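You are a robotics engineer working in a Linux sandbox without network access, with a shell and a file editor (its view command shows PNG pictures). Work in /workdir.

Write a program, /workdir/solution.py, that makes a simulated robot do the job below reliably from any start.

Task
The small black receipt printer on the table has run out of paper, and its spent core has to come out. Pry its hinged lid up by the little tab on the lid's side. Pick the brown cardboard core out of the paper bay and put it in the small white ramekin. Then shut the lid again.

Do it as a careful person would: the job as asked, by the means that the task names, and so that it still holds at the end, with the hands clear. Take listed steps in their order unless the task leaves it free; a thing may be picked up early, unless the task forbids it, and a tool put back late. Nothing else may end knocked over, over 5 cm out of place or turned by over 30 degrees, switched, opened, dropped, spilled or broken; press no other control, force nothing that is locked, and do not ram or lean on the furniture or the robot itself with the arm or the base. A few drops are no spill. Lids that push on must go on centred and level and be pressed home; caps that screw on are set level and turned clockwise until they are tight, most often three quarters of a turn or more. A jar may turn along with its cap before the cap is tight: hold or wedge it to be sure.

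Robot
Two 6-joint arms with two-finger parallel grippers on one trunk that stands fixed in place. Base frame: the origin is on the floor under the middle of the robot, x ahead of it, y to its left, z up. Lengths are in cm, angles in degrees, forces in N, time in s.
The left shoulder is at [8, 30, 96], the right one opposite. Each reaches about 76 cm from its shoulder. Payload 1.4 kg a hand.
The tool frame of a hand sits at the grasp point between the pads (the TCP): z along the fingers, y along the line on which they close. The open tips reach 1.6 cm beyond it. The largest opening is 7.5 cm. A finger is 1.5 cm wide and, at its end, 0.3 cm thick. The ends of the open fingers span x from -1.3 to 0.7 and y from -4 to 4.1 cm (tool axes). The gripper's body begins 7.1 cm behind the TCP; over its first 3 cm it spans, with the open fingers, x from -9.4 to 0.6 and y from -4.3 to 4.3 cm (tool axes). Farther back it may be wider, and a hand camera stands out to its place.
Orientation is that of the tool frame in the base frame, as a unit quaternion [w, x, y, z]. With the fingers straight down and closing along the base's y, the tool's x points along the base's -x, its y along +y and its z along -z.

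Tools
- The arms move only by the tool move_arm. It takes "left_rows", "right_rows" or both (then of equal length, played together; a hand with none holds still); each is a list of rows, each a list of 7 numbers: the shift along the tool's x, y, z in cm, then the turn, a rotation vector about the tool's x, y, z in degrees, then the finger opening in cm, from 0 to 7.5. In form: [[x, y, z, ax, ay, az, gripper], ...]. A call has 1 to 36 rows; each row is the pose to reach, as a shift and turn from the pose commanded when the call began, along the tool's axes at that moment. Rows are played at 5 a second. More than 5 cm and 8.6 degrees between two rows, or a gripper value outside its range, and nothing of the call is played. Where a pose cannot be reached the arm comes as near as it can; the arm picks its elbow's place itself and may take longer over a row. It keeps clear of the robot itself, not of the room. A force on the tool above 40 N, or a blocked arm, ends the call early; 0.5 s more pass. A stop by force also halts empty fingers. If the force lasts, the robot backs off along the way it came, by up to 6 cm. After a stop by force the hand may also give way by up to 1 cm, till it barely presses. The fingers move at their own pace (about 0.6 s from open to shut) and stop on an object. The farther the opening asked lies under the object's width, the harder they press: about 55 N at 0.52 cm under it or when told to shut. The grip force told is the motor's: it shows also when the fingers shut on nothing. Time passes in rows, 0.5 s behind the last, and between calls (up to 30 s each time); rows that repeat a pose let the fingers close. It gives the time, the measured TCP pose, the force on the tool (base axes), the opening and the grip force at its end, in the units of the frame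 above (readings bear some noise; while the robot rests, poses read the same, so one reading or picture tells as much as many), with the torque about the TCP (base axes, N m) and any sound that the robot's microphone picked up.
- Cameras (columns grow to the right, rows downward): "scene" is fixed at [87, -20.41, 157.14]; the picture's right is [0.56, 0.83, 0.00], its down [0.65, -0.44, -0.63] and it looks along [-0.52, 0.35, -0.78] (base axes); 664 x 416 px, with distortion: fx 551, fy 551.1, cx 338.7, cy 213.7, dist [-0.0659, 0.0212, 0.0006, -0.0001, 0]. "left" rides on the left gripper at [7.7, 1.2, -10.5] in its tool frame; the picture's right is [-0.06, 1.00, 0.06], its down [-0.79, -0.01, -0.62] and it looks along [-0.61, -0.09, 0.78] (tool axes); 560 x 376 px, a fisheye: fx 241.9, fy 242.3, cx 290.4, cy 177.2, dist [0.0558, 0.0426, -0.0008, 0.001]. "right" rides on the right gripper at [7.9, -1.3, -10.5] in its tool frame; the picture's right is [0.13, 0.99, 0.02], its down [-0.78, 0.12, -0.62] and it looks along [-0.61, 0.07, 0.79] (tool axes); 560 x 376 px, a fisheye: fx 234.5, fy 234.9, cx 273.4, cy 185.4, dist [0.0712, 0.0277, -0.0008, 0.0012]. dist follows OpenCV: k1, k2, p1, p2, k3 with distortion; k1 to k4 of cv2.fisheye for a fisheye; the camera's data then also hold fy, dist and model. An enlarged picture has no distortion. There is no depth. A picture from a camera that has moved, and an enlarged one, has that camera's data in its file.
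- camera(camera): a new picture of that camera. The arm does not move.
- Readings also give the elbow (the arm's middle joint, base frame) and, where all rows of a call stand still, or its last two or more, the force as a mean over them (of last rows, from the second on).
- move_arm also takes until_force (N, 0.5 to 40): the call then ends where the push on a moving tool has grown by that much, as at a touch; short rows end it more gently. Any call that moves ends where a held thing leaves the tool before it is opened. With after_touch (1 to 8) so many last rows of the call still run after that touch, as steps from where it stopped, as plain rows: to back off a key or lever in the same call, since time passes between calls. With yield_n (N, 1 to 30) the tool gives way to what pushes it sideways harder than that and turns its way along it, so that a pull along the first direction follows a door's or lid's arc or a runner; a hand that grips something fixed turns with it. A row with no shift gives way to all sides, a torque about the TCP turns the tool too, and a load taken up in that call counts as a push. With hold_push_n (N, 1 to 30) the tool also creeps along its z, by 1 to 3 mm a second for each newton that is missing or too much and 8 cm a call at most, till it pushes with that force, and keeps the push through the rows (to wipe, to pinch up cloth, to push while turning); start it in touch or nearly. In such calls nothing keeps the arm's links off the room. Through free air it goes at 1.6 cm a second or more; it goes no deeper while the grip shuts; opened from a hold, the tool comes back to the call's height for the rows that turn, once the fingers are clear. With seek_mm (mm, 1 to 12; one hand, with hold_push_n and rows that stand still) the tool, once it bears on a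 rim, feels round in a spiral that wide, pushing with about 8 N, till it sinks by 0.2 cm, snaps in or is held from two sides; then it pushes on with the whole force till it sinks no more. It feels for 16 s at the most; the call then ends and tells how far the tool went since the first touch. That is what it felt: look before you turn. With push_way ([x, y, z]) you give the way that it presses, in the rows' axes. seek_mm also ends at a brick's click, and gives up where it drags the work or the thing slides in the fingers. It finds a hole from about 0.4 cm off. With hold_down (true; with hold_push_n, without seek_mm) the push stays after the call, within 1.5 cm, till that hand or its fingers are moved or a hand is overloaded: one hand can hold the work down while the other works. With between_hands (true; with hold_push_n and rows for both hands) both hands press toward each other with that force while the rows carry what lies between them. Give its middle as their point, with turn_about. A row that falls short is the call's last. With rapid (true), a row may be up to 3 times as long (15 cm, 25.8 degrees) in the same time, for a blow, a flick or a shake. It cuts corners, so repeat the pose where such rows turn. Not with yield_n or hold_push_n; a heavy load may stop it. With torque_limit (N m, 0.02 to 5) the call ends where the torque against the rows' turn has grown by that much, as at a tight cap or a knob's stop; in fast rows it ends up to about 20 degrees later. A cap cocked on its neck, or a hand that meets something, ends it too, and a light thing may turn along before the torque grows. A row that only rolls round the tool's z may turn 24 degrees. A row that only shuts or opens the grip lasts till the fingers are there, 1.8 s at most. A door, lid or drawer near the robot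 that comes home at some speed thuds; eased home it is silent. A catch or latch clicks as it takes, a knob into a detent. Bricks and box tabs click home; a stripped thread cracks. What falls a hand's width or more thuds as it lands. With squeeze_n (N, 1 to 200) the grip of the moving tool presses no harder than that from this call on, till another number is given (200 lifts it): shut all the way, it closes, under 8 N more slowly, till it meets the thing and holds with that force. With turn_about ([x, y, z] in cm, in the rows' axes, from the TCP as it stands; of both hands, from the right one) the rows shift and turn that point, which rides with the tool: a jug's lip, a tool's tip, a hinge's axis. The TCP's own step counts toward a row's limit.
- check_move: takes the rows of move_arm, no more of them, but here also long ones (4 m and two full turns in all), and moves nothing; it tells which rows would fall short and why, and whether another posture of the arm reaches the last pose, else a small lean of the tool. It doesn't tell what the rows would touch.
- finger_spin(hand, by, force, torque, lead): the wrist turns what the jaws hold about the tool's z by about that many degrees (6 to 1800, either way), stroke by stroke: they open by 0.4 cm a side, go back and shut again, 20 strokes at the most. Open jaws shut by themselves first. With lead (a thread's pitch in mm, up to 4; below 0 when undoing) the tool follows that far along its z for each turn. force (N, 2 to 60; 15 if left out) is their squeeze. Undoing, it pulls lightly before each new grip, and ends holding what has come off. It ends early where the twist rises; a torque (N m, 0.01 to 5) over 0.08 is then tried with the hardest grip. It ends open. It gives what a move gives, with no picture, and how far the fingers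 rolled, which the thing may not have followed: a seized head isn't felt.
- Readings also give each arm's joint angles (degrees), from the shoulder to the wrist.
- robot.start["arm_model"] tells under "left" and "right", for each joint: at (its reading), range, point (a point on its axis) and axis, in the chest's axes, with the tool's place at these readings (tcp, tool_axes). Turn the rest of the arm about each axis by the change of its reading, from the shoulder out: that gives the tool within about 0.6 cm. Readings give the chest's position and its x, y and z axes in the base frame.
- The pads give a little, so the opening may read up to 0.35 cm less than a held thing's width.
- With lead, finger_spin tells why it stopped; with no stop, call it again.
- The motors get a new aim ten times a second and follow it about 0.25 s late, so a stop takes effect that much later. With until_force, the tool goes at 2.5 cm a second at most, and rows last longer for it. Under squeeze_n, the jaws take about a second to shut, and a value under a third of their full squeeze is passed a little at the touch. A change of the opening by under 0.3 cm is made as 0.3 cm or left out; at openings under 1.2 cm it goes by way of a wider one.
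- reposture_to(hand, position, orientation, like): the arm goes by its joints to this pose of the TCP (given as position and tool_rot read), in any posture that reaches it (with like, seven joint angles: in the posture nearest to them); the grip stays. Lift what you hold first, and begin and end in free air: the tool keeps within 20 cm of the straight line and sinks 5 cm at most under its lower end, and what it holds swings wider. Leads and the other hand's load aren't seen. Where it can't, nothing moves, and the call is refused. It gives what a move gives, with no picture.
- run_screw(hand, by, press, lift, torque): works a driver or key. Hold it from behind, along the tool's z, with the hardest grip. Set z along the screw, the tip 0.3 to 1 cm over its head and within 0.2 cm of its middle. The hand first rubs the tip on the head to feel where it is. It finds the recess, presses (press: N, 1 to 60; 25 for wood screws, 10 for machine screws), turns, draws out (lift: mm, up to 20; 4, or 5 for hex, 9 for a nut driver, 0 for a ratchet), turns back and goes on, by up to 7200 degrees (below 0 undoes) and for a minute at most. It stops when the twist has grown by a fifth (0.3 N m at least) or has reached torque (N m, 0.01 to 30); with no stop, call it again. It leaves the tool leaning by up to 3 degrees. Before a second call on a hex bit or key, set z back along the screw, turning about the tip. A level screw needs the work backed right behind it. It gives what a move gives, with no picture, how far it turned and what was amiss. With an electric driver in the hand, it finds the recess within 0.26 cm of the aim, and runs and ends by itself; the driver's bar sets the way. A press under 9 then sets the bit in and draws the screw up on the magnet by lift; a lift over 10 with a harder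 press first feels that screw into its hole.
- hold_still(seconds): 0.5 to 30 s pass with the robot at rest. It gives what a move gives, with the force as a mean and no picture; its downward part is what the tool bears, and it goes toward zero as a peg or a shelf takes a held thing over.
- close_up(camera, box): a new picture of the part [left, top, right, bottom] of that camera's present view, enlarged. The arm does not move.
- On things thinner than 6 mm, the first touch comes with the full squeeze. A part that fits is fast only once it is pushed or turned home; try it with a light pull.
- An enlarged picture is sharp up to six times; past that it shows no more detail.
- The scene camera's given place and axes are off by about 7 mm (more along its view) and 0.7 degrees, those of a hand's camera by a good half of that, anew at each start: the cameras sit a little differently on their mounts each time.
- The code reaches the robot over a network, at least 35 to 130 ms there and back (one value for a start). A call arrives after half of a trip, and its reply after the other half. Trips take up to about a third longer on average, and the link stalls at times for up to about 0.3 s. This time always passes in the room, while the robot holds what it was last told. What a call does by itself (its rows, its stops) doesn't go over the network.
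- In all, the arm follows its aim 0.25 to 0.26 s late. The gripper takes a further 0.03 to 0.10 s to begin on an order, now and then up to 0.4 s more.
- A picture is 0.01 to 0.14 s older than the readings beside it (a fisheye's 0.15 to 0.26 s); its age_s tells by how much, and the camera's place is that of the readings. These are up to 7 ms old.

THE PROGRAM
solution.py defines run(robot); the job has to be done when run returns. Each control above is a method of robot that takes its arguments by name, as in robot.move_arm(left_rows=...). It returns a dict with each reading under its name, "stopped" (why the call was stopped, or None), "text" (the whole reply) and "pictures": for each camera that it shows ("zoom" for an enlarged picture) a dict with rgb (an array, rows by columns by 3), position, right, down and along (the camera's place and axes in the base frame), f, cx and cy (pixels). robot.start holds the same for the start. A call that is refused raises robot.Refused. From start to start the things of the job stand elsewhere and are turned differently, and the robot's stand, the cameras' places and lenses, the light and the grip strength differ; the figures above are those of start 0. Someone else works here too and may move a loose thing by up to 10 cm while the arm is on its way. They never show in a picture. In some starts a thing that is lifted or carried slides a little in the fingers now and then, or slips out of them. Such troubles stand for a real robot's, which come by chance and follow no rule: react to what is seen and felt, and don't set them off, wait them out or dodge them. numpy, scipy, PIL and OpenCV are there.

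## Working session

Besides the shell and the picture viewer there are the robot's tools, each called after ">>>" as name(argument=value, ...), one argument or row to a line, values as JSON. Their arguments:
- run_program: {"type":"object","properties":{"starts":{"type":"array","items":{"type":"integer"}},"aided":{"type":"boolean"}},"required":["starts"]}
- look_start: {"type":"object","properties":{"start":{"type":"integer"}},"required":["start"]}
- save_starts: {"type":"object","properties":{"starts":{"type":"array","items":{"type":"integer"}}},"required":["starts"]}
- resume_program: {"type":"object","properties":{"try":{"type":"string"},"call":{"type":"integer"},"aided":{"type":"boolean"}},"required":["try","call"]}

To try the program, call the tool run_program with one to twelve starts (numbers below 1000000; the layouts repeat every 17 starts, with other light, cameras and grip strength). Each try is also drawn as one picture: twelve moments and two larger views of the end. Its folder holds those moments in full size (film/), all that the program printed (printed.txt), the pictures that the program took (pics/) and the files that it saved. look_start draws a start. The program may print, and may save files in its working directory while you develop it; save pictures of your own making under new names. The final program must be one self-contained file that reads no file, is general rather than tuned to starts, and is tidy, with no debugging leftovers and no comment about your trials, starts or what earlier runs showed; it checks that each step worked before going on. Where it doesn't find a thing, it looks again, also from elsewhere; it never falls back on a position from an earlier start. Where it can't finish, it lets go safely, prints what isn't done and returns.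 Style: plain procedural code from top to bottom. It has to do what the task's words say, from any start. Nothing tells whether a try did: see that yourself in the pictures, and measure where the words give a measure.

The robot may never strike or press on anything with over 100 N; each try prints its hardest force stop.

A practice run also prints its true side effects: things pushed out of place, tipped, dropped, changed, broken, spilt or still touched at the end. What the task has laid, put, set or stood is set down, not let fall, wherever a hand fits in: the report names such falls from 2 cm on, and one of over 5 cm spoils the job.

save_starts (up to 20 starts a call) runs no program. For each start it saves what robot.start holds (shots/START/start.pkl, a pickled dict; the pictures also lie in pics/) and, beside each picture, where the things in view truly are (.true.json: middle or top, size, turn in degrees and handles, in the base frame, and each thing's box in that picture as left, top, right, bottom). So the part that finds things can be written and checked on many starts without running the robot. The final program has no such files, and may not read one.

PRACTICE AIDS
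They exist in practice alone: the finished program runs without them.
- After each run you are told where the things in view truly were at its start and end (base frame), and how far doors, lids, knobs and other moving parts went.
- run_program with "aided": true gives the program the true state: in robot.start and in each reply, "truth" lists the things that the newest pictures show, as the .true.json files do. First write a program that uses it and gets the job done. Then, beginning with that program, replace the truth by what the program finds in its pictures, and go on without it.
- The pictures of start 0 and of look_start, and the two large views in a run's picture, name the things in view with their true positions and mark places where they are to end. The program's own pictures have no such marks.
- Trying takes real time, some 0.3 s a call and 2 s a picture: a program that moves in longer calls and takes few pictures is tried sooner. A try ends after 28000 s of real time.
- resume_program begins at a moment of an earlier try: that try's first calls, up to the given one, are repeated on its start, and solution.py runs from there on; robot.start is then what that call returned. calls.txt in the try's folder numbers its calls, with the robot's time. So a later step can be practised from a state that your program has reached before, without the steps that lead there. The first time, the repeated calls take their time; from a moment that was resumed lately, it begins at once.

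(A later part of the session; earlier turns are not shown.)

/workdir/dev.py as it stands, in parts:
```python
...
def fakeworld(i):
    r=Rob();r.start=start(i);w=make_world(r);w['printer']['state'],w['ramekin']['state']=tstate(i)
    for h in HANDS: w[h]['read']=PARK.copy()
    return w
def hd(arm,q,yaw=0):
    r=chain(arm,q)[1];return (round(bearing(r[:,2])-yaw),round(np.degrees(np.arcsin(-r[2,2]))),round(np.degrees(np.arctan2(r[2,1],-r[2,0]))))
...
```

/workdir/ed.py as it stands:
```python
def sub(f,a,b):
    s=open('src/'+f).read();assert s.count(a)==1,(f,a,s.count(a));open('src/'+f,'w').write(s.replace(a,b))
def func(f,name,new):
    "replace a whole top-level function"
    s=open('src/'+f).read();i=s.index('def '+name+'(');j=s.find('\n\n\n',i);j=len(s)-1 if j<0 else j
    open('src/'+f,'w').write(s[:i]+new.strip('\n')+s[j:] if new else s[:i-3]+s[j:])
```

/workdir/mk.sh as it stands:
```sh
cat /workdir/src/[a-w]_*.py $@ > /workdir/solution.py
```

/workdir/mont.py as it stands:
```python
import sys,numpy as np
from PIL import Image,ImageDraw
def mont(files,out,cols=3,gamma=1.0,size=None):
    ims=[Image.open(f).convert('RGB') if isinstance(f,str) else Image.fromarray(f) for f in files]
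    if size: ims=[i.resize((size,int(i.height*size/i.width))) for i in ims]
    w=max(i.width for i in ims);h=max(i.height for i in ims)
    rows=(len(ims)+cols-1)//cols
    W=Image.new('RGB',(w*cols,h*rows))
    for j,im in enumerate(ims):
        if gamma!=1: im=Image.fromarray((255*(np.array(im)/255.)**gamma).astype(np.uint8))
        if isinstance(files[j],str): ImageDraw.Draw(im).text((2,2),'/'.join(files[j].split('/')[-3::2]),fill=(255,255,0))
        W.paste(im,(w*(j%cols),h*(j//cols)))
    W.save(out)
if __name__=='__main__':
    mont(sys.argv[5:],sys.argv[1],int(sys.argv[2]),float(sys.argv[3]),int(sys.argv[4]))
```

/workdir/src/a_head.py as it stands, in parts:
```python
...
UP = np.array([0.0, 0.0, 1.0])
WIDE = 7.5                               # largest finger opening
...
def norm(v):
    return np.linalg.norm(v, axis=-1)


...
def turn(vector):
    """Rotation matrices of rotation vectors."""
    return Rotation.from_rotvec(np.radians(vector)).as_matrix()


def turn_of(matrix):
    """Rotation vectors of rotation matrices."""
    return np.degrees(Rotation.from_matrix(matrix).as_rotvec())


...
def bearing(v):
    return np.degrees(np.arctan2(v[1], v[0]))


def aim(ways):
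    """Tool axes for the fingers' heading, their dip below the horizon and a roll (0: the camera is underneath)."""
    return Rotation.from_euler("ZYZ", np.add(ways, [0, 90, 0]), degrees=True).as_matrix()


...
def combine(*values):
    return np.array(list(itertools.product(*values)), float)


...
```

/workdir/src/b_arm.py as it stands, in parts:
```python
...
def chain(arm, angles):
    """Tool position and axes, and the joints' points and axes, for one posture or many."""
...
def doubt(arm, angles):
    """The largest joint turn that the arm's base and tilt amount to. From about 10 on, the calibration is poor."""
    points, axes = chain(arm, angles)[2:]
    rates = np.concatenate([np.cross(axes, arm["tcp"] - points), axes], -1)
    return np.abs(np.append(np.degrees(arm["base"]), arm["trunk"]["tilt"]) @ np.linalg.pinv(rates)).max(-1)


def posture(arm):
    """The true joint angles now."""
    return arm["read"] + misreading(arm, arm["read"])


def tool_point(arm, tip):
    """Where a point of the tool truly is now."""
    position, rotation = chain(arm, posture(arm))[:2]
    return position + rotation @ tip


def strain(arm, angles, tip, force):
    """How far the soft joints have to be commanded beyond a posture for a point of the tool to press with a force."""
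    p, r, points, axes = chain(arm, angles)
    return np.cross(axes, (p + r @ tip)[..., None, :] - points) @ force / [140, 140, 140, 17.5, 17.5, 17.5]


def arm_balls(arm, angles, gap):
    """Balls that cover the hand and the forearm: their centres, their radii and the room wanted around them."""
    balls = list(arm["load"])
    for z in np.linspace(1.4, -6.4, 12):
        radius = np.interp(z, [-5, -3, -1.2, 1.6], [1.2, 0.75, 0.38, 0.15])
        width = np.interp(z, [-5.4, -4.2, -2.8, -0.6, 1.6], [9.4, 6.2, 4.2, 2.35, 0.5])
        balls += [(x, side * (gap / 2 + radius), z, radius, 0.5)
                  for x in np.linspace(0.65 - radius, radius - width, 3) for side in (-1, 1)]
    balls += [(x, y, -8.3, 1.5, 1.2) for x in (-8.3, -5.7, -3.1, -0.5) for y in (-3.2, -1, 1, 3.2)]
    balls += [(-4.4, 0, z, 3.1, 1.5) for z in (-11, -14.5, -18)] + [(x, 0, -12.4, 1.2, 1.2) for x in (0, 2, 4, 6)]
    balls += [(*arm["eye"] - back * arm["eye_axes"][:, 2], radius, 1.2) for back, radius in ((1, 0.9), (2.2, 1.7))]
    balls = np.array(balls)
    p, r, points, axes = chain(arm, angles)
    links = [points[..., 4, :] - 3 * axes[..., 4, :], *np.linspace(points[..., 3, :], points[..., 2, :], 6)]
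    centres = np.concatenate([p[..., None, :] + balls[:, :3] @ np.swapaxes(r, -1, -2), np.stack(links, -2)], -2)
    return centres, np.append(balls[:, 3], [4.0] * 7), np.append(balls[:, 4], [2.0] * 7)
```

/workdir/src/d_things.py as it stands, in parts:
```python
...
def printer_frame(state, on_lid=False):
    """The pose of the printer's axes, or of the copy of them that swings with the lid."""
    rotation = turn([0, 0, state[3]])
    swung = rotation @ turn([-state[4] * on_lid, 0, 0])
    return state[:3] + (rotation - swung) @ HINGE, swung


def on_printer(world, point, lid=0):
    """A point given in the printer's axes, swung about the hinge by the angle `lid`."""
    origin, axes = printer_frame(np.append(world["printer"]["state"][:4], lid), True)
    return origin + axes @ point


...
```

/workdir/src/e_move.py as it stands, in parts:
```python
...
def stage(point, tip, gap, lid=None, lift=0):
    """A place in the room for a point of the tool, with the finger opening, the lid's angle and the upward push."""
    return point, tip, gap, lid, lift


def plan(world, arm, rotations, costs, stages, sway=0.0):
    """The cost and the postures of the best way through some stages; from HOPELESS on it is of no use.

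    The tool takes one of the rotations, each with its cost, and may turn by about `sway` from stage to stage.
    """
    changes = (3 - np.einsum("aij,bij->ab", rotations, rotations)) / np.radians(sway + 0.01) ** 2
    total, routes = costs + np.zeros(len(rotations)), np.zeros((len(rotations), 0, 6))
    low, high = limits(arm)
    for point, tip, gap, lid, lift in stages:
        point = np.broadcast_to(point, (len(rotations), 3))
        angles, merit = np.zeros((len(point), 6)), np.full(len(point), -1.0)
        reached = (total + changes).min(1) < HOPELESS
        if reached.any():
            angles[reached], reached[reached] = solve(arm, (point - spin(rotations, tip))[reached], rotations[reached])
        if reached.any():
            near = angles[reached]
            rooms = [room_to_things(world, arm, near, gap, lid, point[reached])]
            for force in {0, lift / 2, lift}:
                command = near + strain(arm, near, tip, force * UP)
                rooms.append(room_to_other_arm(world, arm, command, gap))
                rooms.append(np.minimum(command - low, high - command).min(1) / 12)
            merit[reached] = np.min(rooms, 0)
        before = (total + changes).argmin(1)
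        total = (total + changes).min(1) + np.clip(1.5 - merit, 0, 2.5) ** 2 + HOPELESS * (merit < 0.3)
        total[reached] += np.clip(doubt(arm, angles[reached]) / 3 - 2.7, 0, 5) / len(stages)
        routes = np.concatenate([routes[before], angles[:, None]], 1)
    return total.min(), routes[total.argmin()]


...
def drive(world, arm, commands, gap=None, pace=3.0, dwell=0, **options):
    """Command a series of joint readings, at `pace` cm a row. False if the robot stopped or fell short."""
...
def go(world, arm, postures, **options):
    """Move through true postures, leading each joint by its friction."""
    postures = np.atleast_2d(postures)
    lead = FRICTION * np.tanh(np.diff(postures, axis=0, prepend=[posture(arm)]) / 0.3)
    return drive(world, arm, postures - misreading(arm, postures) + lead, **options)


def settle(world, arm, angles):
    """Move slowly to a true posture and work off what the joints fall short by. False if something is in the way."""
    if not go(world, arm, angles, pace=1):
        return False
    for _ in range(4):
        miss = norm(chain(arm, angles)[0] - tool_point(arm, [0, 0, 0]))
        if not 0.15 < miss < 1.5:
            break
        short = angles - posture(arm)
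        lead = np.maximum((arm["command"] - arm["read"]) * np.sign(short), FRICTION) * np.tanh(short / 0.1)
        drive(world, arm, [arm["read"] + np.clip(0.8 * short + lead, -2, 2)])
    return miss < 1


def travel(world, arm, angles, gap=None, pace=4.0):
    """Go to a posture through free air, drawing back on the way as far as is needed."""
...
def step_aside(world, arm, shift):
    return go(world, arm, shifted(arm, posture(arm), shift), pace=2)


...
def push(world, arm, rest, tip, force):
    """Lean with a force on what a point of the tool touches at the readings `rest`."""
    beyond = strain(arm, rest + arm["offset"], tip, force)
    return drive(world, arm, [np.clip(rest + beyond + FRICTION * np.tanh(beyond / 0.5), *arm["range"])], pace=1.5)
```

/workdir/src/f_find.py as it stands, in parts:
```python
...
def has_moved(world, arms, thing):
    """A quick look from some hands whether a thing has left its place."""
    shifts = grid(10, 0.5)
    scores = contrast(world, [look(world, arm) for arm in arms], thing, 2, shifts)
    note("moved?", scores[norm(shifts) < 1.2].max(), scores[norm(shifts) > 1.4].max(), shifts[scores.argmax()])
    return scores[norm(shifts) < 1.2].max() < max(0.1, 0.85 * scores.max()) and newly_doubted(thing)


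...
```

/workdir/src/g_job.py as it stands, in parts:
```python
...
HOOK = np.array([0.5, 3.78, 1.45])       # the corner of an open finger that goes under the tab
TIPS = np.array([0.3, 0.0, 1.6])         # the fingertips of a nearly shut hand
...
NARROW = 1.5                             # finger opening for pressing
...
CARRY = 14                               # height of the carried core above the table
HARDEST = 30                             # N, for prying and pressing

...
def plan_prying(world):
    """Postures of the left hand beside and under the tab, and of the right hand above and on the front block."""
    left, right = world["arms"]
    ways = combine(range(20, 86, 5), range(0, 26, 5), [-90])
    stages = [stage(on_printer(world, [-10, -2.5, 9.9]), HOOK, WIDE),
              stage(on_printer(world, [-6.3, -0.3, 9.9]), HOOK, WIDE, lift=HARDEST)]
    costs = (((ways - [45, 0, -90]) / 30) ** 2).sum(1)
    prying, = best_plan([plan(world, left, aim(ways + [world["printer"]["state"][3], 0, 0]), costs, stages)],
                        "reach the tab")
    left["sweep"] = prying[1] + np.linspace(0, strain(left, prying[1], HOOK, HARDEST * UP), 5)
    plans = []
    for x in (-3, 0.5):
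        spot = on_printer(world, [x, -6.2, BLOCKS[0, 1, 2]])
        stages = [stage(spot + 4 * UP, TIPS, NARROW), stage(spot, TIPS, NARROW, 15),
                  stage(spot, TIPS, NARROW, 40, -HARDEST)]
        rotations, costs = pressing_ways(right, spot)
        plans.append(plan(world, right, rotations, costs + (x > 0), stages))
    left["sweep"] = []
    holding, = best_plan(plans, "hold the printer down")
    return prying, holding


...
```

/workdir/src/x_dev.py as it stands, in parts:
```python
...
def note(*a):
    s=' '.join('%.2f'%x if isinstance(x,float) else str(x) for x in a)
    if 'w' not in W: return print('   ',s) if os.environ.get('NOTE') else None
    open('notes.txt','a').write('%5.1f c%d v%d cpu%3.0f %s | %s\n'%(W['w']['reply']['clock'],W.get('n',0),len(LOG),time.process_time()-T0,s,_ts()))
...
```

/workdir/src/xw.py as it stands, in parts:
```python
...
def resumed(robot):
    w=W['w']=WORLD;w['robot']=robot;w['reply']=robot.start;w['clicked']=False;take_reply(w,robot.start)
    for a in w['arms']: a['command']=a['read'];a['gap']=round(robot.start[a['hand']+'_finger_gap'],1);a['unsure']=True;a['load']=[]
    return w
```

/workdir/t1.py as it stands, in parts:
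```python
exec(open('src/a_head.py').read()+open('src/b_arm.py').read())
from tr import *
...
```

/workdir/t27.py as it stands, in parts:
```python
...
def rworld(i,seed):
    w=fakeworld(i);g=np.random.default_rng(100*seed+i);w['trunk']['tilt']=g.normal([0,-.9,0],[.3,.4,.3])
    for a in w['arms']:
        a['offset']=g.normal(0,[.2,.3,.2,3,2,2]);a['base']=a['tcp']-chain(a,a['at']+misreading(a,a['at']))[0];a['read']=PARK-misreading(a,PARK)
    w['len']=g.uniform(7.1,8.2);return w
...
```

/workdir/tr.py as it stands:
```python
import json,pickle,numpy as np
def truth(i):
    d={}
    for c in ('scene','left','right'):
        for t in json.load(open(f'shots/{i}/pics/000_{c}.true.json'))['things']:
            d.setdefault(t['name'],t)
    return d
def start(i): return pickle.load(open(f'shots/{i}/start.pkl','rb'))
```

```bash
cd /workdir; sed 's/ | P.*//; s/ v0 cpu *[0-9]*//' runs/018_start103/notes.txt | sed -E 's/ +/ /g' | grep -v '^left_\|^right_\|^chest' | cut -c1-220; cat runs/018_start103/printed.txt
```

```text
 74.5 c3 posture 35 -90 [ 4.86 49.68 128.71 -52.52 94.01 -87.31] True | 
 82.9 c11 4 F [2.4, 0.9, 5.7] T [-0.06, 0.03, -0.04] lag [ 0.1 1.3 0.7 4.8 -0.6 0.8] dp 3.7 dr 6.9 [ 56.39 -32.14 74.87] | 
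 84.7 c12 12 F [0.9, 1.0, 11.6] T [-0.06, -0.15, -0.02] lag [ 0.1 3.7 2.3 13.9 -1.7 2.4] dp 10.8 dr 20.0 [ 56.08 -32.04 74.32] | 
 85.7 c13 14 F [-1.0, 1.0, 15.0] T [-0.01, -0.08, -0.04] lag [ 0.1 4.4 2.6 16.3 -2. 2.9] dp 12.6 dr 23.3 [ 55.99 -32.05 74.24] | 
 86.5 c14 15 F [0.3, -0.5, 14.5] T [0.0, -0.1, -0.1] lag [ 0.1 4.7 2.6 17.7 -2.2 3.1] dp 13.4 dr 25.0 [ 55.87 -32.06 74.13] | 
 87.3 c15 16 F [1.3, -1.1, 15.4] T [0.03, -0.12, 0.14] lag [-0. 5. 2.8 18.8 -2.4 3.2] dp 14.3 dr 26.7 [ 55.84 -31.98 74.09] | 
 88.1 c16 17 F [0.8, -0.2, 16.9] T [0.05, -0.15, 0.13] lag [ 0.1 5.3 3. 20.2 -2.5 3.5] dp 15.2 dr 28.6 [ 55.85 -32.03 74.07] | 
 88.9 c17 18 F [2.5, -0.4, 17.2] T [0.0, -0.05, 0.12] lag [-0.2 5.5 3.2 21.4 -2.8 3.7] dp 16.1 dr 30.3 [ 55.82 -31.81 74. ] | 
 89.7 c18 19 F [0.3, 0.4, 18.8] T [-0.06, -0.17, 0.03] lag [-0.1 6. 3.5 22.2 -2.9 3.8] dp 17.0 dr 31.8 [ 55.82 -31.86 73.97] | 
 90.5 c19 20 F [2.3, -0.1, 19.0] T [-0.08, -0.19, -0.06] lag [-0.2 6.3 3.7 23.2 -3. 4. ] dp 17.9 dr 33.4 [ 55.77 -31.78 73.9 ] | 
 91.2 c20 21 F [1.6, 0.7, 20.8] T [-0.05, -0.14, -0.04] lag [-0.1 6.5 3.9 24.6 -3.2 4.3] dp 18.8 dr 35.2 [ 55.76 -31.86 73.85] | 
 92.0 c21 22 F [3.3, 0.4, 19.4] T [-0.02, -0.3, 0.03] lag [-0. 6.9 4.1 25.7 -3.4 4.5] dp 19.6 dr 36.9 [ 55.73 -31.95 73.82] | 
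 93.3 c22 !! stopped in row 1 (right hand): the arm was blocked (hand on something outside); the commanded pose is now the measured one [] | 
 93.3 c22 23 F [-1.5, 0.2, 5.7] T [-0.01, 0.13, -0.08] lag [-0.1 7.6 3.8 32. -4.4 5.7] dp 22.6 dr 43.7 [ 56.77 -32.04 75.89] | 
 94.1 c23 posture 35 -90 [ 4.86 49.68 128.71 -52.52 94.01 -87.31] True | 
104.7 c31 hp 16 F [-6.7, -0.6, 22.8] T [0.09, 0.02, 0.09] lag [-0.2 3.1 3.2 22.8 -3.5 3.3] dp 14.7 dr 29.3 [ 56.3 -31.93 74.19] | 
104.7 c31 , -0.616, 0.618, -0.352]
right joints allow a turn about the tool's z of: [210.0, -30.0]
stops so far: 1 | 
106.2 c32 after F [-7.3, -0.6, 22.7] T [0.1, 0.04, 0.13] lag [-0.2 3.1 3.2 22.8 -3.5 3.3] dp 14.7 dr 29.3 [ 56.3 -31.93 74.19] | 
108.2 c33 hp 22 F [-6.9, 0.7, 24.7] T [0.09, -0.37, 0.08] lag [-0.3 4.9 4.3 28.6 -4.6 4.5] dp 19.4 dr 38.1 [ 55.75 -31.89 73.34] | 
108.2 c33 8, -0.621, 0.624, -0.343]
right joints allow a turn about the tool's z of: [210.0, -30.0]
stops so far: 1 | 
109.8 c34 after F [-5.9, 0.4, 25.1] T [0.09, -0.43, 0.09] lag [-0.3 4.9 4.3 28.6 -4.6 4.5] dp 19.4 dr 38.1 [ 55.75 -31.89 73.34] | 
111.1 c35 !! stopped in row 4 (right hand): the arm was blocked (hand on something outside); the commanded pose is now the measured one [] | 
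111.1 c35 hp 28 F [-2.6, 0.5, 6.2] T [0.03, 0.07, -0.08] lag [-0.2 7.4 4.2 40.9 -6.6 6.7] dp 26.0 dr 52.9 [ 56.19 -32.23 75.01] | 
111.1 c35 2]
right joints allow a turn about the tool's z of: [210.0, -30.0]
stops so far: 2
stopped in row 4 (right hand): the arm was blocked (hand on something outside); the commanded pose is now the measured one | 
112.7 c36 after F [-3.7, 0.4, 2.4] T [-0.01, -0.08, -0.02] lag [-0.4 7.2 5.2 40. -6.7 6.6] dp 26.3 dr 52.8 [ 56.56 -32.05 74.98] | 
113.5 c37 still F [-3.6, -0.3, 1.9] T [0.01, -0.06, -0.01] lag [-0.4 7.2 5.2 40. -6.7 6.6] dp 26.3 dr 52.8 [ 56.56 -32.05 74.98] | 
113.5 c37 end [-0.02 -0.13 0.1 -2.91 0.01 -1.27] [-0.05 -0.02 0.3 0.04 -0.89 0.57] | 
```

```bash
cd /workdir; export OMP_NUM_THREADS=1 OPENBLAS_NUM_THREADS=1; cat t27.py; cat > t31.py <<'E'
from dev import *
def tw(arm,q,tip): return norm(strain(arm,q,tip,UP)@chain(arm,q)[3])
w=fakeworld(0);print(w['left']['range'],w['right']['range'])
for i in range(17):
    w=fakeworld(i);l,r=w['arms'];yaw=w['printer']['state'][3]
    pr,ho=plan_prying(w)
    print(i,w['printer']['state'][:4],((w['ramekin']['state'][:3]-w['printer']['state'][:3])@turn([0,0,yaw]))[:2].round(),'L',hd(l,pr[1],yaw),'%.2f'%tw(l,pr[1],HOOK),'R',hd(r,ho[1],yaw),'%.2f'%tw(r,ho[1],TIPS),end=' | ')
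    l["sweep"] = pr[1] + np.linspace(0, strain(l, pr[1], HOOK, 22 * UP), 5)
    for x,y in((-3,-6.2),(0.5,-6.2)):
      spot=on_printer(w,[x,y,11.68])
      for dip in (45,55,65,75,85):
        ways=combine(range(-60,61,15),[dip],range(-90,91,15));R=aim(ways+[bearing(spot-r['points'][0]),0,0])
        c,q=plan(w,r,R,0,[stage(spot + 4 * UP, TIPS, NARROW), stage(spot, TIPS, NARROW, 15),stage(spot, TIPS, NARROW, 40, -HARDEST)])
        print('%d:%.1f/%.2f'%(dip,min(c,99),tw(r,q[1],TIPS)) if c<100 else '%d:-'%dip,end=' ')
      print('|',end='')
    print()
E
python3 t31.py
```

```text
from dev import *
def rworld(i,seed):
    w=fakeworld(i);g=np.random.default_rng(100*seed+i);w['trunk']['tilt']=g.normal([0,-.9,0],[.3,.4,.3])
    for a in w['arms']:
        a['offset']=g.normal(0,[.2,.3,.2,3,2,2]);a['base']=a['tcp']-chain(a,a['at']+misreading(a,a['at']))[0];a['read']=PARK-misreading(a,PARK)
    w['len']=g.uniform(7.1,8.2);return w
if __name__=='__main__':
  for i in range(17):
    w=rworld(i,int(sys.argv[1]));o='%d j4 %s'%(i,[round(a['offset'][3]) for a in w['arms']])
    try:
        p,h=plan_prying(w);o+=' pry %.0f hold %.0f'%(doubt(w['left'],p[1]),doubt(w['right'],h[1]))
    except GiveUp as e:o+=' '+str(e)
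    w['printer']['state'][4]=57
    try: p=plan_swinging(w);o+=' swing %s'%doubt(w['left'],p[[1,4,7]]).round()
    except GiveUp as e:o+=' '+str(e)
    w['printer']['state'][4]=93;w['core'].update(state=np.array([*on_printer(w,[0,3,1.05]),0,0,w['len'],1.1]),size=(w['len'],1.1))
    try:
        a,s,gh,p=plan_taking(w);o+=' take %s %d d%.1f %s room %.1f'%(a['hand'][0],s,w['len']-gh,doubt(a,p).round(),room_to_things(w,a,p[2],AROUND,None,chain(a,p[2])[0]));o+=' set %s'%doubt(a,plan_setting(w,a,s,gh)[1]).round()
    except GiveUp as e:o+=' '+str(e)
    try: p,a=plan_shutting(w);o+=' shut %s %s'%(a['hand'][0],doubt(a,p[[0,1,-1]]).round())
    except GiveUp as e:o+=' '+str(e)
    print(o,flush=True)
[[-147.  -87.   24.  -87.   10. -117.]
 [ 172.  117.  174.   87.  170.  117.]] [[-147.  -87.   24.  -87.   10. -117.]
 [ 172.  117.  174.   87.  170.  117.]]
0 [ 61.1  -1.8  74.6 -50. ] [-17. -10.] L (35, 25, -90) 2.01 R (124, 45, 45) 1.05 | 45:0.4/1.04 55:0.6/0.95 65:- 75:- 85:- |45:-0.0/1.10 55:0.0/1.10 65:3.1/0.99 75:- 85:- |
1 [ 54.1 -12.   74.3 -93. ] [-14.   8.] L (35, 15, -90) 1.57 R (120, 45, 45) 1.47 | 45:-0.0/1.47 55:0.2/1.29 65:2.7/1.06 75:- 85:- |45:-0.0/1.14 55:-0.0/1.15 65:0.0/0.94 75:1.6/0.83 85:- |
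2 [ 58.  -15.7  75.1 -93. ] [-23.  -6.] L (40, 15, -90) 1.77 R (129, 45, 45) 1.35 | 45:0.0/1.35 55:0.1/1.19 65:1.9/1.02 75:- 85:- |45:-0.0/1.49 55:-0.0/1.02 65:-0.0/1.01 75:1.9/0.80 85:- |
3 [  56.6  -11.9   74.1 -132. ] [-18. -11.] L (55, 0, -90) 1.18 R (144, 45, 45) 1.60 | 45:0.3/1.60 55:1.0/1.49 65:- 75:- 85:- |45:-0.0/1.57 55:-0.0/1.41 65:0.2/1.28 75:- 85:- |
4 [ 60.3 -12.5  74.1 -88. ] [-12. -11.] L (40, 15, -90) 1.80 R (126, 45, 45) 1.38 | 45:0.0/1.38 55:0.0/1.21 65:3.7/1.05 75:- 85:- |45:-0.0/1.22 55:-0.0/1.28 65:0.0/0.99 75:2.8/0.81 85:- |
5 [ 59.5  -1.3  74.8 -86. ] [-16.   4.] L (35, 15, -90) 1.45 R (120, 45, 45) 1.56 | 45:0.0/1.56 55:0.2/1.29 65:1.9/1.15 75:- 85:- |45:-0.0/1.55 55:0.0/1.37 65:-0.0/1.18 75:- 85:- |
6 [ 57.2 -12.9  75.1 -94. ] [-12.  -1.] L (40, 15, -90) 1.68 R (133, 45, 45) 1.36 | 45:0.1/1.36 55:0.2/1.23 65:3.2/1.03 75:- 85:- |45:-0.0/1.43 55:-0.0/1.17 65:-0.0/0.96 75:3.1/0.80 85:- |
7 [  56.4   -6.5   74.4 -130. ] [-18.  -5.] L (55, 0, -90) 1.07 R (147, 45, 45) 1.62 | 45:0.3/1.68 55:1.0/1.45 65:- 75:- 85:- |45:-0.0/1.50 55:0.0/1.42 65:0.1/1.30 75:- 85:- |
8 [ 56.1  -4.8  75.2 -96. ] [-16.   1.] L (35, 10, -90) 1.32 R (129, 45, 45) 1.52 | 45:0.0/1.59 55:0.2/1.40 65:2.8/1.23 75:- 85:- |45:-0.0/1.48 55:-0.0/1.17 65:-0.0/1.14 75:0.7/0.96 85:- |
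9 [ 57.7 -11.8  74.  -94. ] [-22.   6.] L (40, 15, -90) 1.65 R (119, 45, 45) 1.50 | 45:0.0/1.50 55:0.0/1.32 65:3.6/1.03 75:- 85:- |45:-0.0/1.34 55:-0.0/1.04 65:0.0/1.06 75:3.7/0.80 85:- |
10 [ 57.4  -5.3  74.7 -95. ] [-18.   5.] L (35, 10, -90) 1.36 R (127, 45, 45) 1.53 | 45:-0.0/1.60 55:0.2/1.26 65:3.2/1.23 75:- 85:- |45:-0.0/1.52 55:-0.0/1.42 65:-0.0/1.15 75:1.3/0.97 85:- |
11 [ 61.8  -0.8  75.5 -49. ] [-16.  -4.] L (35, 25, -90) 2.01 R (123, 45, 45) 1.06 | 45:0.4/1.05 55:2.2/1.09 65:- 75:- 85:- |45:-0.0/1.26 55:0.0/1.22 65:- 75:- 85:- |
12 [ 56.8 -11.7  76.  -95. ] [-17.  -2.] L (40, 15, -90) 1.63 R (121, 45, 45) 1.50 | 45:0.0/1.50 55:0.1/1.32 65:- 75:- 85:- |45:-0.0/1.34 55:-0.0/1.18 65:-0.0/0.97 75:2.8/0.85 85:- |
13 [ 55.8  -8.3  75.7 -96. ] [-18. -12.] L (40, 15, -90) 1.52 R (126, 45, 45) 1.51 | 45:0.0/1.51 55:0.2/1.24 65:- 75:- 85:- |45:-0.0/1.44 55:-0.0/1.26 65:-0.0/1.13 75:2.5/0.87 85:- |
14 [ 57.   -5.8  75.2 -89. ] [-16.  -5.] L (35, 15, -90) 1.50 R (120, 45, 45) 1.52 | 45:0.0/1.52 55:0.2/1.39 65:1.7/1.11 75:- 85:- |45:-0.0/1.48 55:-0.0/1.20 65:0.0/1.14 75:1.2/0.87 85:- |
15 [ 54.4 -14.8  74.5 -96. ] [-15.   7.] L (40, 15, -90) 1.68 R (135, 45, 45) 1.32 | 45:0.1/1.46 55:0.0/1.28 65:3.6/1.00 75:- 85:- |45:-0.0/1.47 55:-0.0/1.19 65:0.0/1.03 75:3.6/0.77 85:- |
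16 [ 54.4  -9.2  74.  -89. ] [-15.  -5.] L (40, 20, -90) 1.66 R (133, 45, 45) 1.34 | 45:0.1/1.34 55:0.2/1.21 65:- 75:- 85:- |45:-0.0/1.06 55:-0.0/1.21 65:-0.0/1.00 75:- 85:- |
```

```bash
cd /workdir; export OMP_NUM_THREADS=1 OPENBLAS_NUM_THREADS=1
cat > src/x8.py <<'E'

def show(world,arm,tag,tip):
    r=world['reply'];h=arm['hand'];c=arm['command'];p0,r0=chain(arm,arm['read'])[:2];p,R=chain(arm,c)[:2]
    note(tag,'F',r['left_force'],r['right_force'],'dr %.1f'%(norm(turn_of(R@r0.T))),(tool_point(arm,tip)-on_printer(world,[0,0,0]))@printer_frame(world['printer']['state'])[1],'tilt',TRUE['receipt printer']['tilt'])
def _run(robot):
    world=resumed(robot);left,right=world['arms'];inward = printer_frame(world["printer"]["state"])[1][:, 0]
    right['command']=right['read']+strain(right,posture(right),TIPS,-4*UP)
    q=posture(right);step_aside(world,right,3*UP);step_aside(world,left,.9*UP)
    rest,level=left['read'],tool_point(left,HOOK)[2]
    for f in range(1,15):
        push(world,left,rest,HOOK,f*UP+inward*.3);show(world,left,f,HOOK)
        if tool_point(left,HOOK)[2]>level+1.5: break
    drive(world,left,[rest],pace=.5)
    settle(world,right,q);hr=right['read'];push(world,right,hr,TIPS,-22*UP);show(world,right,'hold',TIPS)
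    for f in [8,14,*range(16,26)]:
        ok=push(world,left,rest,HOOK,f*UP+inward);show(world,left,f,HOOK)
        if tool_point(left,HOOK)[2]>level+3 or not ok: break
E
sh mk.sh src/x_dev.py src/xw.py src/x8.py; python3 -c "import solution"
```

```text
(no output)
```

>>> resume_program(
  try="016_start103",
  call=47,
  aided=true,
)

```text
start 103: the program ran to its end; ended at 95 s after 19 calls; force stops 0; side effects: printer is still touched; picture: runs/019_start103/film.png
truly, at the start (base frame, cm): receipt printer lid middle [57.3, -12.1, 85.3], turned to -0.0 degrees (shut 0.0, open 95.0); spent roll core middle [57.1, -12.1, 79.0], turned 177.0 degrees; ramekin middle [63.1, 1.8, 76.5], turned 20.0 degrees; napkin middle [37.2, 22.6, 74.3], its own corners [[43.6, 32.2, 74.3], [32.8, 32.9, 74.3], [31.2, 13.3, 74.3], [42.0, 12.5, 74.3]], 100% lying open; receipt printer feed button middle [44.9, -11.5, 81.3], slid to -0.0 (shut 0.0, open 0.2); receipt printer middle [54.1, -12.0, 80.2], turned -93.0 degrees; receipt printer cord middle [62.2, -21.4, 76.0]; receipt printer plug middle [64.3, -27.4, 76.5], turned 175.0 degrees; fork middle [66.4, -26.6, 74.6], turned -3.0 degrees; napkin middle [67.6, -26.3, 74.3], its own corners [[61.2, -35.8, 74.3], [72.0, -36.6, 74.3], [73.6, -16.9, 74.3], [62.8, -16.1, 74.3]], 100% lying open
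truly, at the end (base frame, cm): receipt printer lid middle [60.5, -12.4, 90.0], turned to 56.8 degrees (shut 0.0, open 95.0); spent roll core middle [57.1, -12.2, 79.0], turned 177.0 degrees; ramekin middle [63.1, 1.8, 76.5], turned 20.0 degrees; receipt printer feed button middle [44.7, -11.6, 81.3], slid to -0.0 (shut 0.0, open 0.2); receipt printer middle [54.0, -12.1, 80.2], turned -93.0 degrees; receipt printer cord middle [62.1, -21.5, 76.0]; receipt printer plug middle [64.3, -27.5, 76.5], turned 176.0 degrees; fork middle [66.4, -26.6, 74.6], turned -3.0 degrees; napkin middle [67.6, -26.3, 74.3], its own corners [[61.2, -35.8, 74.3], [72.0, -36.6, 74.3], [73.6, -16.9, 74.3], [62.9, -16.2, 74.3]], 100% lying open; table lantern middle [79.8, -8.3, 81.0], turned 177.0 degrees; napkin middle [37.2, 22.6, 74.3], its own corners [[43.6, 32.2, 74.3], [32.8, 32.9, 74.3], [31.2, 13.3, 74.3], [42.0, 12.5, 74.3]], 100% lying open
truly, parts that move: receipt printer lid turns from 0 (shut) to 95 (open) degrees: -0 at the start, -0 to 56.8 on the way, 56.8 at the end; receipt printer feed button slides from 0 (shut) to 2 (open) mm: -0 at the start, -0 to -0 on the way, -0 at the end
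```

```bash
cd /workdir; sed 's/ R\[.*//; s/ v0 cpu *[0-9]*//' runs/019_start103/notes.txt | sed -E 's/ +/ /g' | grep -v '^left_\|^right_\|^chest' | cut -c1-220; cat runs/019_start103/printed.txt
```

```text
 73.5 c4 1 F [-2.1, 1.5, -2.6] [0.8, 0.8, -2.3] dr 2.9 [-6.54 -0.52 10.7 ] tilt 0 | P[54.1, -11.9, 80.2] -93.0 L0.0
 74.3 c5 2 F [0.2, 1.0, -6.9] [-0.9, 0.5, -2.0] dr 4.8 [-6.46 -0.55 10.76] tilt 0 | P[54.1, -11.9, 80.2] -93.0 L0.0
 75.1 c6 3 F [1.1, 0.8, -5.8] [0.3, -0.6, -2.9] dr 6.4 [-6.43 -0.51 10.83] tilt 0 | P[54.1, -12.0, 80.2] -93.0 L0.0
 75.9 c7 4 F [-0.2, 0.4, -8.0] [0.4, 0.1, -2.2] dr 8.0 [-6.43 -0.51 10.83] tilt 0 | P[54.1, -12.0, 80.2] -93.0 L0.0
 76.7 c8 5 F [2.5, -0.8, -7.9] [0.4, 0.8, -1.8] dr 9.4 [-6.41 -0.48 10.97] tilt 0 | P[54.1, -12.0, 80.2] -93.0 L0.1
 77.5 c9 6 F [0.3, 1.3, -8.8] [0.7, 0.0, -2.3] dr 11.0 [-6.4 -0.53 10.88] tilt 0 | P[54.1, -12.0, 80.2] -93.0 L0.1
 78.3 c10 7 F [0.4, 1.1, -10.3] [0.7, 0.8, -2.4] dr 12.5 [-6.39 -0.51 10.99] tilt 0 | P[54.1, -11.9, 80.2] -93.0 L0.1
 79.1 c11 8 F [0.6, -0.7, -10.7] [1.2, 0.6, -2.1] dr 13.2 [-6.12 -0.49 11.52] tilt 2 | P[54.1, -12.1, 80.4] -93.0 L0.1
 79.9 c12 9 F [-7.0, 2.3, -8.7] [0.8, 0.3, -1.9] dr 14.1 [-6. -0.45 11.8 ] tilt 4 | P[54.0, -12.2, 80.6] -92.0 L0.1
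 80.6 c13 10 F [0.4, -0.9, -12.7] [0.3, 0.5, -2.4] dr 14.8 [-5.69 -0.51 12.36] tilt 6 | P[54.0, -12.4, 80.8] -92.0 L0.1
 91.1 c17 hold F [-1.6, 1.0, -1.2] [-1.3, 0.6, 21.1] dr 32.9 [-2.63 -6.24 10.93] tilt 0 | P[54.1, -11.8, 80.2] -92.0 L0.0
 92.9 c18 8 F [1.9, 0.1, -12.0] [0.5, 0.7, 22.1] dr 14.9 [-6.57 -0.55 11. ] tilt 0 | P[54.1, -11.8, 80.2] -92.0 L0.1
 94.2 c19 14 F [2.5, -0.2, -18.7] [0.2, 0.6, 22.1] dr 23.8 [-6.47 -0.53 11.24] tilt 0 | P[54.0, -11.8, 80.2] -92.0 L0.2
 95.2 c20 16 F [-3.9, 2.1, 2.0] [0.9, 0.8, 22.6] dr 1.7 [-3.96 1.45 28.73] tilt 0 | P[54.0, -12.1, 80.2] -93.0 L56.8
 95.2 c20 end [-0.02 -0.13 0.1 -2.91 0.01 -1.27] [-0.05 -0.02 0.3 0.04 -0.89 0.57] | P[54.0, -12.1, 80.2] -93.0 L56.8
```

```bash
cd /workdir; export OMP_NUM_THREADS=1 OPENBLAS_NUM_THREADS=1; cat > t32.py <<'E'
from dev import *
def tw(arm,q,tip): return norm(strain(arm,q,tip,UP)@chain(arm,q)[3])
for i in (0,11,4,16):
    w=fakeworld(i);l,r=w['arms'];yaw=w['printer']['state'][3];print(i)
    stages = [stage(on_printer(w, [-10, -2.5, 9.9]), HOOK, WIDE),stage(on_printer(w, [-6.3, -0.3, 9.9]), HOOK, WIDE, lift=26)]
    for dip in range(0,31,5):
        print(dip,end=' | ')
        for h in range(5,60,5):
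            c,q=plan(w,l,aim([[yaw+h,dip,-90]]),0,stages)
            print('%d:%.1f/%.2f'%(h,c,tw(l,q[1],HOOK)) if c<100 else '%d:-'%h,end=' ')
        print()
E
python3 t32.py; cat t29.py
```

```text
0
0 | 5:- 10:- 15:- 20:- 25:- 30:- 35:- 40:- 45:- 50:- 55:- 
5 | 5:- 10:- 15:- 20:- 25:- 30:- 35:- 40:- 45:- 50:- 55:- 
10 | 5:- 10:- 15:- 20:- 25:- 30:- 35:- 40:- 45:- 50:- 55:- 
15 | 5:0.3/1.63 10:0.8/1.74 15:- 20:- 25:- 30:- 35:- 40:- 45:- 50:- 55:1.3/2.15 
20 | 5:0.0/1.61 10:0.0/1.71 15:0.1/1.80 20:0.3/1.89 25:0.5/1.96 30:0.7/2.02 35:0.8/2.07 40:0.7/2.10 45:0.5/2.12 50:0.8/2.12 55:1.6/2.10 
25 | 5:-0.0/1.57 10:-0.0/1.67 15:-0.0/1.75 20:0.0/1.83 25:0.0/1.90 30:0.0/1.96 35:0.0/2.01 40:0.2/2.04 45:0.6/2.05 50:1.3/2.05 55:- 
30 | 5:0.0/1.53 10:-0.0/1.61 15:0.0/1.69 20:-0.0/1.77 25:0.0/1.83 30:0.0/1.89 35:0.1/1.93 40:0.3/1.96 45:0.8/1.97 50:1.9/1.97 55:- 
11
0 | 5:- 10:- 15:- 20:- 25:- 30:- 35:- 40:- 45:- 50:- 55:- 
5 | 5:- 10:- 15:- 20:- 25:- 30:- 35:- 40:- 45:- 50:- 55:- 
10 | 5:- 10:- 15:- 20:- 25:- 30:- 35:- 40:- 45:- 50:- 55:- 
15 | 5:0.1/1.64 10:0.6/1.74 15:1.2/1.84 20:- 25:- 30:- 35:- 40:- 45:- 50:- 55:1.1/2.15 
20 | 5:-0.0/1.61 10:0.0/1.71 15:0.0/1.80 20:0.1/1.89 25:0.3/1.97 30:0.5/2.03 35:0.5/2.08 40:0.5/2.11 45:0.3/2.12 50:0.8/2.12 55:1.6/2.10 
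25 | 5:-0.0/1.58 10:-0.0/1.67 15:0.0/1.76 20:0.0/1.84 25:-0.0/1.91 30:-0.0/1.96 35:0.0/2.01 40:0.2/2.04 45:0.6/2.06 50:1.3/2.06 55:- 
30 | 5:0.0/1.53 10:0.0/1.62 15:0.0/1.70 20:0.0/1.77 25:-0.0/1.83 30:0.0/1.89 35:0.1/1.93 40:0.3/1.96 45:0.8/1.98 50:1.8/1.98 55:- 
4
0 | 5:0.9/1.02 10:0.0/1.13 15:0.0/1.25 20:0.3/1.37 25:1.1/1.50 30:- 35:- 40:- 45:- 50:- 55:- 
5 | 5:0.8/1.03 10:0.0/1.14 15:0.0/1.25 20:0.0/1.37 25:0.0/1.49 30:0.5/1.61 35:1.3/1.73 40:- 45:- 50:- 55:- 
10 | 5:1.4/1.06 10:0.1/1.16 15:0.0/1.26 20:0.0/1.37 25:0.0/1.49 30:0.0/1.60 35:0.1/1.72 40:0.5/1.82 45:1.1/1.93 50:- 55:- 
15 | 5:- 10:0.2/1.18 15:0.0/1.27 20:0.0/1.37 25:0.0/1.48 30:0.0/1.59 35:0.0/1.69 40:0.0/1.80 45:0.0/1.90 50:0.2/1.99 55:0.5/2.07 
20 | 5:- 10:1.2/1.19 15:0.0/1.27 20:0.0/1.37 25:0.0/1.47 30:0.0/1.57 35:-0.0/1.67 40:0.0/1.76 45:0.0/1.86 50:0.0/1.94 55:0.2/2.02 
25 | 5:- 10:- 15:0.4/1.27 20:0.0/1.35 25:-0.0/1.44 30:-0.0/1.54 35:-0.0/1.63 40:0.0/1.72 45:0.1/1.81 50:0.3/1.88 55:0.5/1.95 
30 | 5:- 10:- 15:- 20:0.2/1.33 25:0.0/1.41 30:0.0/1.50 35:0.1/1.58 40:0.2/1.67 45:0.4/1.75 50:0.7/1.82 55:1.0/1.88 
16
0 | 5:0.9/0.87 10:0.5/0.99 15:1.3/1.11 20:- 25:- 30:- 35:- 40:- 45:- 50:- 55:- 
5 | 5:1.4/0.90 10:0.3/1.01 15:0.0/1.12 20:0.4/1.24 25:1.4/1.36 30:- 35:- 40:- 45:- 50:- 55:- 
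10 | 5:1.7/0.95 10:0.4/1.04 15:0.0/1.14 20:-0.0/1.25 25:0.0/1.36 30:0.5/1.48 35:- 40:- 45:- 50:- 55:- 
15 | 5:- 10:0.5/1.07 15:0.0/1.16 20:0.0/1.26 25:0.0/1.36 30:-0.0/1.47 35:0.1/1.58 40:0.5/1.69 45:1.1/1.79 50:- 55:- 
20 | 5:1.2/1.03 10:0.4/1.09 15:0.0/1.17 20:0.0/1.26 25:0.0/1.36 30:-0.0/1.46 35:0.0/1.56 40:0.0/1.66 45:0.0/1.76 50:0.2/1.85 55:0.4/1.93 
25 | 5:0.7/1.03 10:0.2/1.10 15:0.0/1.17 20:0.0/1.25 25:0.0/1.34 30:0.0/1.44 35:-0.0/1.53 40:0.0/1.62 45:0.1/1.71 50:0.3/1.79 55:0.5/1.87 
30 | 5:0.3/1.02 10:0.0/1.09 15:0.0/1.16 20:0.0/1.24 25:0.0/1.32 30:0.0/1.40 35:0.1/1.49 40:0.2/1.57 45:0.4/1.66 50:0.7/1.73 55:1.0/1.80 
from dev import *
for run in ('015_start0','015_start11','015_start5','015_start9'):
    w,V=loadlog(run);setstate(w,V[16]);a=w['left'];p,h=plan_prying(w);o,ax=printer_frame(w['printer']['state']);print(run,p[1].round(),hd(a,p[1],w['printer']['state'][3]),strain(a,p[1],HOOK,16*UP).round())
    for F in (16,28):
        d=strain(a,p[1],HOOK,F*UP+ax[:,0]);q=p[1]+np.linspace(0,d,6);P,R=chain(a,q)[:2];print('  ',F,*((P+R@HOOK-o)@ax).round(1))
```

```bash
cd /workdir; export OMP_NUM_THREADS=1 OPENBLAS_NUM_THREADS=1; cp -r src src_v3; python3 - <<'E'
from ed import *
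sub('b_arm.py','''def arm_balls(''','''def utmost(arm, angles, tip):
    """The upright force at which the hand lags so far behind its command that the robot takes the arm for blocked."""
    return 34 / norm((strain(arm, angles, tip, UP)[..., None] * chain(arm, angles)[3]).sum(-2))


def arm_balls(''')
sub('e_move.py','''        routes = np.concatenate([routes[before]''','''        total[reached] += np.maximum(abs(lift) - utmost(arm, angles[reached], tip), 0) / 8
        routes = np.concatenate([routes[before]''')
sub('g_job.py','HARDEST = 30  ','HARDEST = 26  ')
sub('g_job.py','range(20, 86, 5), range(0, 26, 5), [-90])','range(15, 86, 5), range(0, 26, 5), [-90])')
sub('g_job.py','for x in (-3, 0.5):','for x, cost in ((-3, 0), (-1.5, 0.7), (0.5, 2)):')
sub('g_job.py','costs + (x > 0), stages','costs + cost, stages')
func('g_job.py','pry_lid','''
def force_catch(world, inward):
    """Hold the printer down with the right hand and lift the tab with the left, harder and harder, till it gives."""
    left, right = world["arms"]
    holder_rest, hold = right["read"], min(utmost(right, posture(right), TIPS), HARDEST)
    push(world, right, holder_rest, TIPS, -4 * UP)
    step_aside(world, left, 0.9 * UP)
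    rest, level, held = left["read"], tool_point(left, HOOK)[2], False
    for force in range(2, HARDEST + 1, 2):
        if not held and tool_point(right, TIPS)[2] > level - 1:
            push(world, right, holder_rest, TIPS, -hold * UP)
        if tool_point(right, TIPS)[2] < level - 1 or tool_point(left, HOOK)[2] > level + 3:
            break
        held = push(world, left, rest, HOOK, force * UP + inward)
        world["catch"] = force
        note("pry", force, (tool_point(left, HOOK) - on_printer(world, [0, 0, 0])) @ printer_frame(world["printer"]["state"])[1])
    note("pried", world["catch"], hold, tool_point(left, HOOK)[2] - level, tool_point(right, TIPS)[2] - level)
    if tool_point(left, HOOK)[2] < level + 3:
        drive(world, left, [rest], pace=2)
    step_aside(world, left, -5 * inward)
    drive(world, right, [holder_rest], pace=2)


def pry_lid(world):
    """Free the lid from its catch."""
    left, right = world["arms"]
    prying, holding = plan_prying(world)
    if not (travel(world, left, prying[0], WIDE) and travel(world, right, holding[0], NARROW)):
        return
    if has_moved(world, world["arms"], world["printer"]):
        return
    if settle(world, left, prying[1]) and settle(world, right, holding[1]):
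        force_catch(world, printer_frame(world["printer"]["state"])[1][:, 0])
    else:
        go(world, left, prying[0], pace=1)
    go(world, right, holding[0])
''')
sub('e_move.py','''    return miss < 1
''','''    note("settle", arm["hand"], miss, tool_point(arm, [0, 0, 0]) - chain(arm, angles)[0])
    return miss < 1
''')
E
cat > t31.py <<'E'
from t27 import *
for i in range(17):
    w=rworld(i,1);l,r=w['arms'];yaw=w['printer']['state'][3];o,ax=printer_frame(w['printer']['state'])
    pr,ho=plan_prying(w);P,R=chain(r,ho[1])[:2]
    d=strain(l,pr[1],HOOK,18*UP+ax[:,0]);q=pr[1]+np.linspace(0,d,4)[1:];P2,R2=chain(l,q)[:2]
    print(i,yaw,'L',hd(l,pr[1],yaw),'%.0f d%.0f'%(utmost(l,pr[1],HOOK),doubt(l,pr[1])),pr[1][3:].round(),'R',hd(r,ho[1],yaw),'%.0f'%utmost(r,ho[1],TIPS),((P+R@TIPS-o)@ax)[0].round(1),*((P2+R2@HOOK-o)@ax).round(1))
E
python3 t31.py; sed -n 36,56p runs/016_start112/calls.txt | tr '\n' ' '
```

```text
0 -50.0 L (35, 25, -90) 17 d3 [-35. 100.  95.] R (124, 45, 45) 33 -3.0 [-3.5  0.6 16.8] [-1.9  1.  24.2] [-1.5  0.9 31.8]
1 -93.0 L (25, 15, -90) 25 d7 [-35.  46.  76.] R (120, 45, 45) 23 -3.0 [-5.4  0.7 14.7] [-4.7  1.2 19.5] [-4.2  1.1 24.3]
2 -93.0 L (20, 5, -90) 26 d3 [-40.  38.  84.] R (129, 65, 90) 31 -3.0 [-5.7  0.5 15. ] [-5.3  0.7 20.2] [-5.   0.5 25.3]
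3 -132.0 L (60, 5, -90) 26 d6 [-32.  37.  85.] R (143, 45, 45) 21 -1.5 [-6.3  0.6 15.2] [-6.   0.9 20.4] [-5.6  0.8 25.6]
4 -88.0 L (35, 15, -90) 20 d9 [-38.  62.  82.] R (126, 45, 45) 25 -3.0 [-5.   1.  16.3] [-4.2  1.4 22.8] [-3.8  0.9 29.3]
5 -86.0 L (30, 10, -90) 26 d1 [-46.  44.  80.] R (133, 65, 90) 30 -1.5 [-5.6  0.7 14.6] [-5.   1.2 19.3] [-4.6  1.1 23.9]
6 -94.0 L (25, 10, -90) 25 d5 [-37.  43.  80.] R (133, 65, 90) 31 -3.0 [-5.5  0.6 15. ] [-5.   0.9 20.2] [-4.6  0.7 25.3]
7 -130.0 L (60, 5, -90) 29 d2 [-39.  33.  83.] R (147, 45, 45) 21 -1.5 [-6.3  0.5 14.5] [-6.2  0.9 19.1] [-5.8  0.9 23.6]
8 -96.0 L (35, 10, -90) 26 d8 [-43.  42.  80.] R (129, 45, 45) 22 -3.0 [-5.7  0.7 14.7] [-5.2  1.2 19.5] [-4.8  1.1 24.2]
9 -94.0 L (25, 5, -90) 26 d1 [-46.  40.  85.] R (134, 65, 90) 31 -3.0 [-5.7  0.6 14.9] [-5.3  1.  20. ] [-5.   0.8 25. ]
10 -95.0 L (35, 10, -90) 25 d3 [-45.  44.  80.] R (127, 45, 45) 22 -3.0 [-5.7  0.7 14.6] [-5.2  1.2 19.4] [-4.8  1.1 24.1]
11 -49.0 L (30, 25, -90) 17 d3 [-34.  93.  92.] R (108, 45, 45) 27 -3.0 [-3.7  0.6 16.7] [-2.1  0.9 24. ] [-1.7  0.7 31.5]
12 -95.0 L (25, 5, -90) 26 d4 [-42.  39.  83.] R (121, 65, 90) 28 -3.0 [-5.8  0.5 14.9] [-5.4  0.8 19.9] [-5.1  0.5 24.9]
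13 -96.0 L (35, 15, -90) 25 d11 [-39.  49.  78.] R (126, 45, 45) 23 -3.0 [-5.4  0.8 14.7] [-4.8  1.4 19.5] [-4.2  1.3 24.4]
14 -89.0 L (25, 10, -90) 27 d2 [-41.  41.  78.] R (135, 65, 90) 31 -3.0 [-5.6  0.6 14.5] [-5.1  1.  19.2] [-4.7  0.9 23.8]
15 -96.0 L (25, 5, -90) 25 d1 [-48.  42.  86.] R (90, 45, 45) 22 -3.0 [-5.7  0.6 15. ] [-5.2  0.9 20.2] [-5.   0.6 25.4]
16 -89.0 L (20, 10, -90) 27 d3 [-45.  40.  78.] R (133, 65, 90) 32 -3.0 [-5.5  0.6 14.3] [-5.   1.  18.8] [-4.6  1.  23.2]
36 62.2 s move_arm 37 62.3 s camera 38 62.4 s camera 39 64.1 s move_arm 40 65.8 s move_arm 41 66.5 s move_arm 42 67.3 s move_arm 43 68.1 s move_arm 44 68.9 s move_arm 45 70.5 s move_arm 46 71.5 s move_arm 47 75.6 s move_arm 48 79.0 s move_arm 49 82.3 s move_arm 50 82.4 s camera 51 85.6 s move_arm 52 88.7 s move_arm 53 88.7 s camera 54 91.7 s move_arm 55 96.0 s move_arm 56 96.0 s camera 
```

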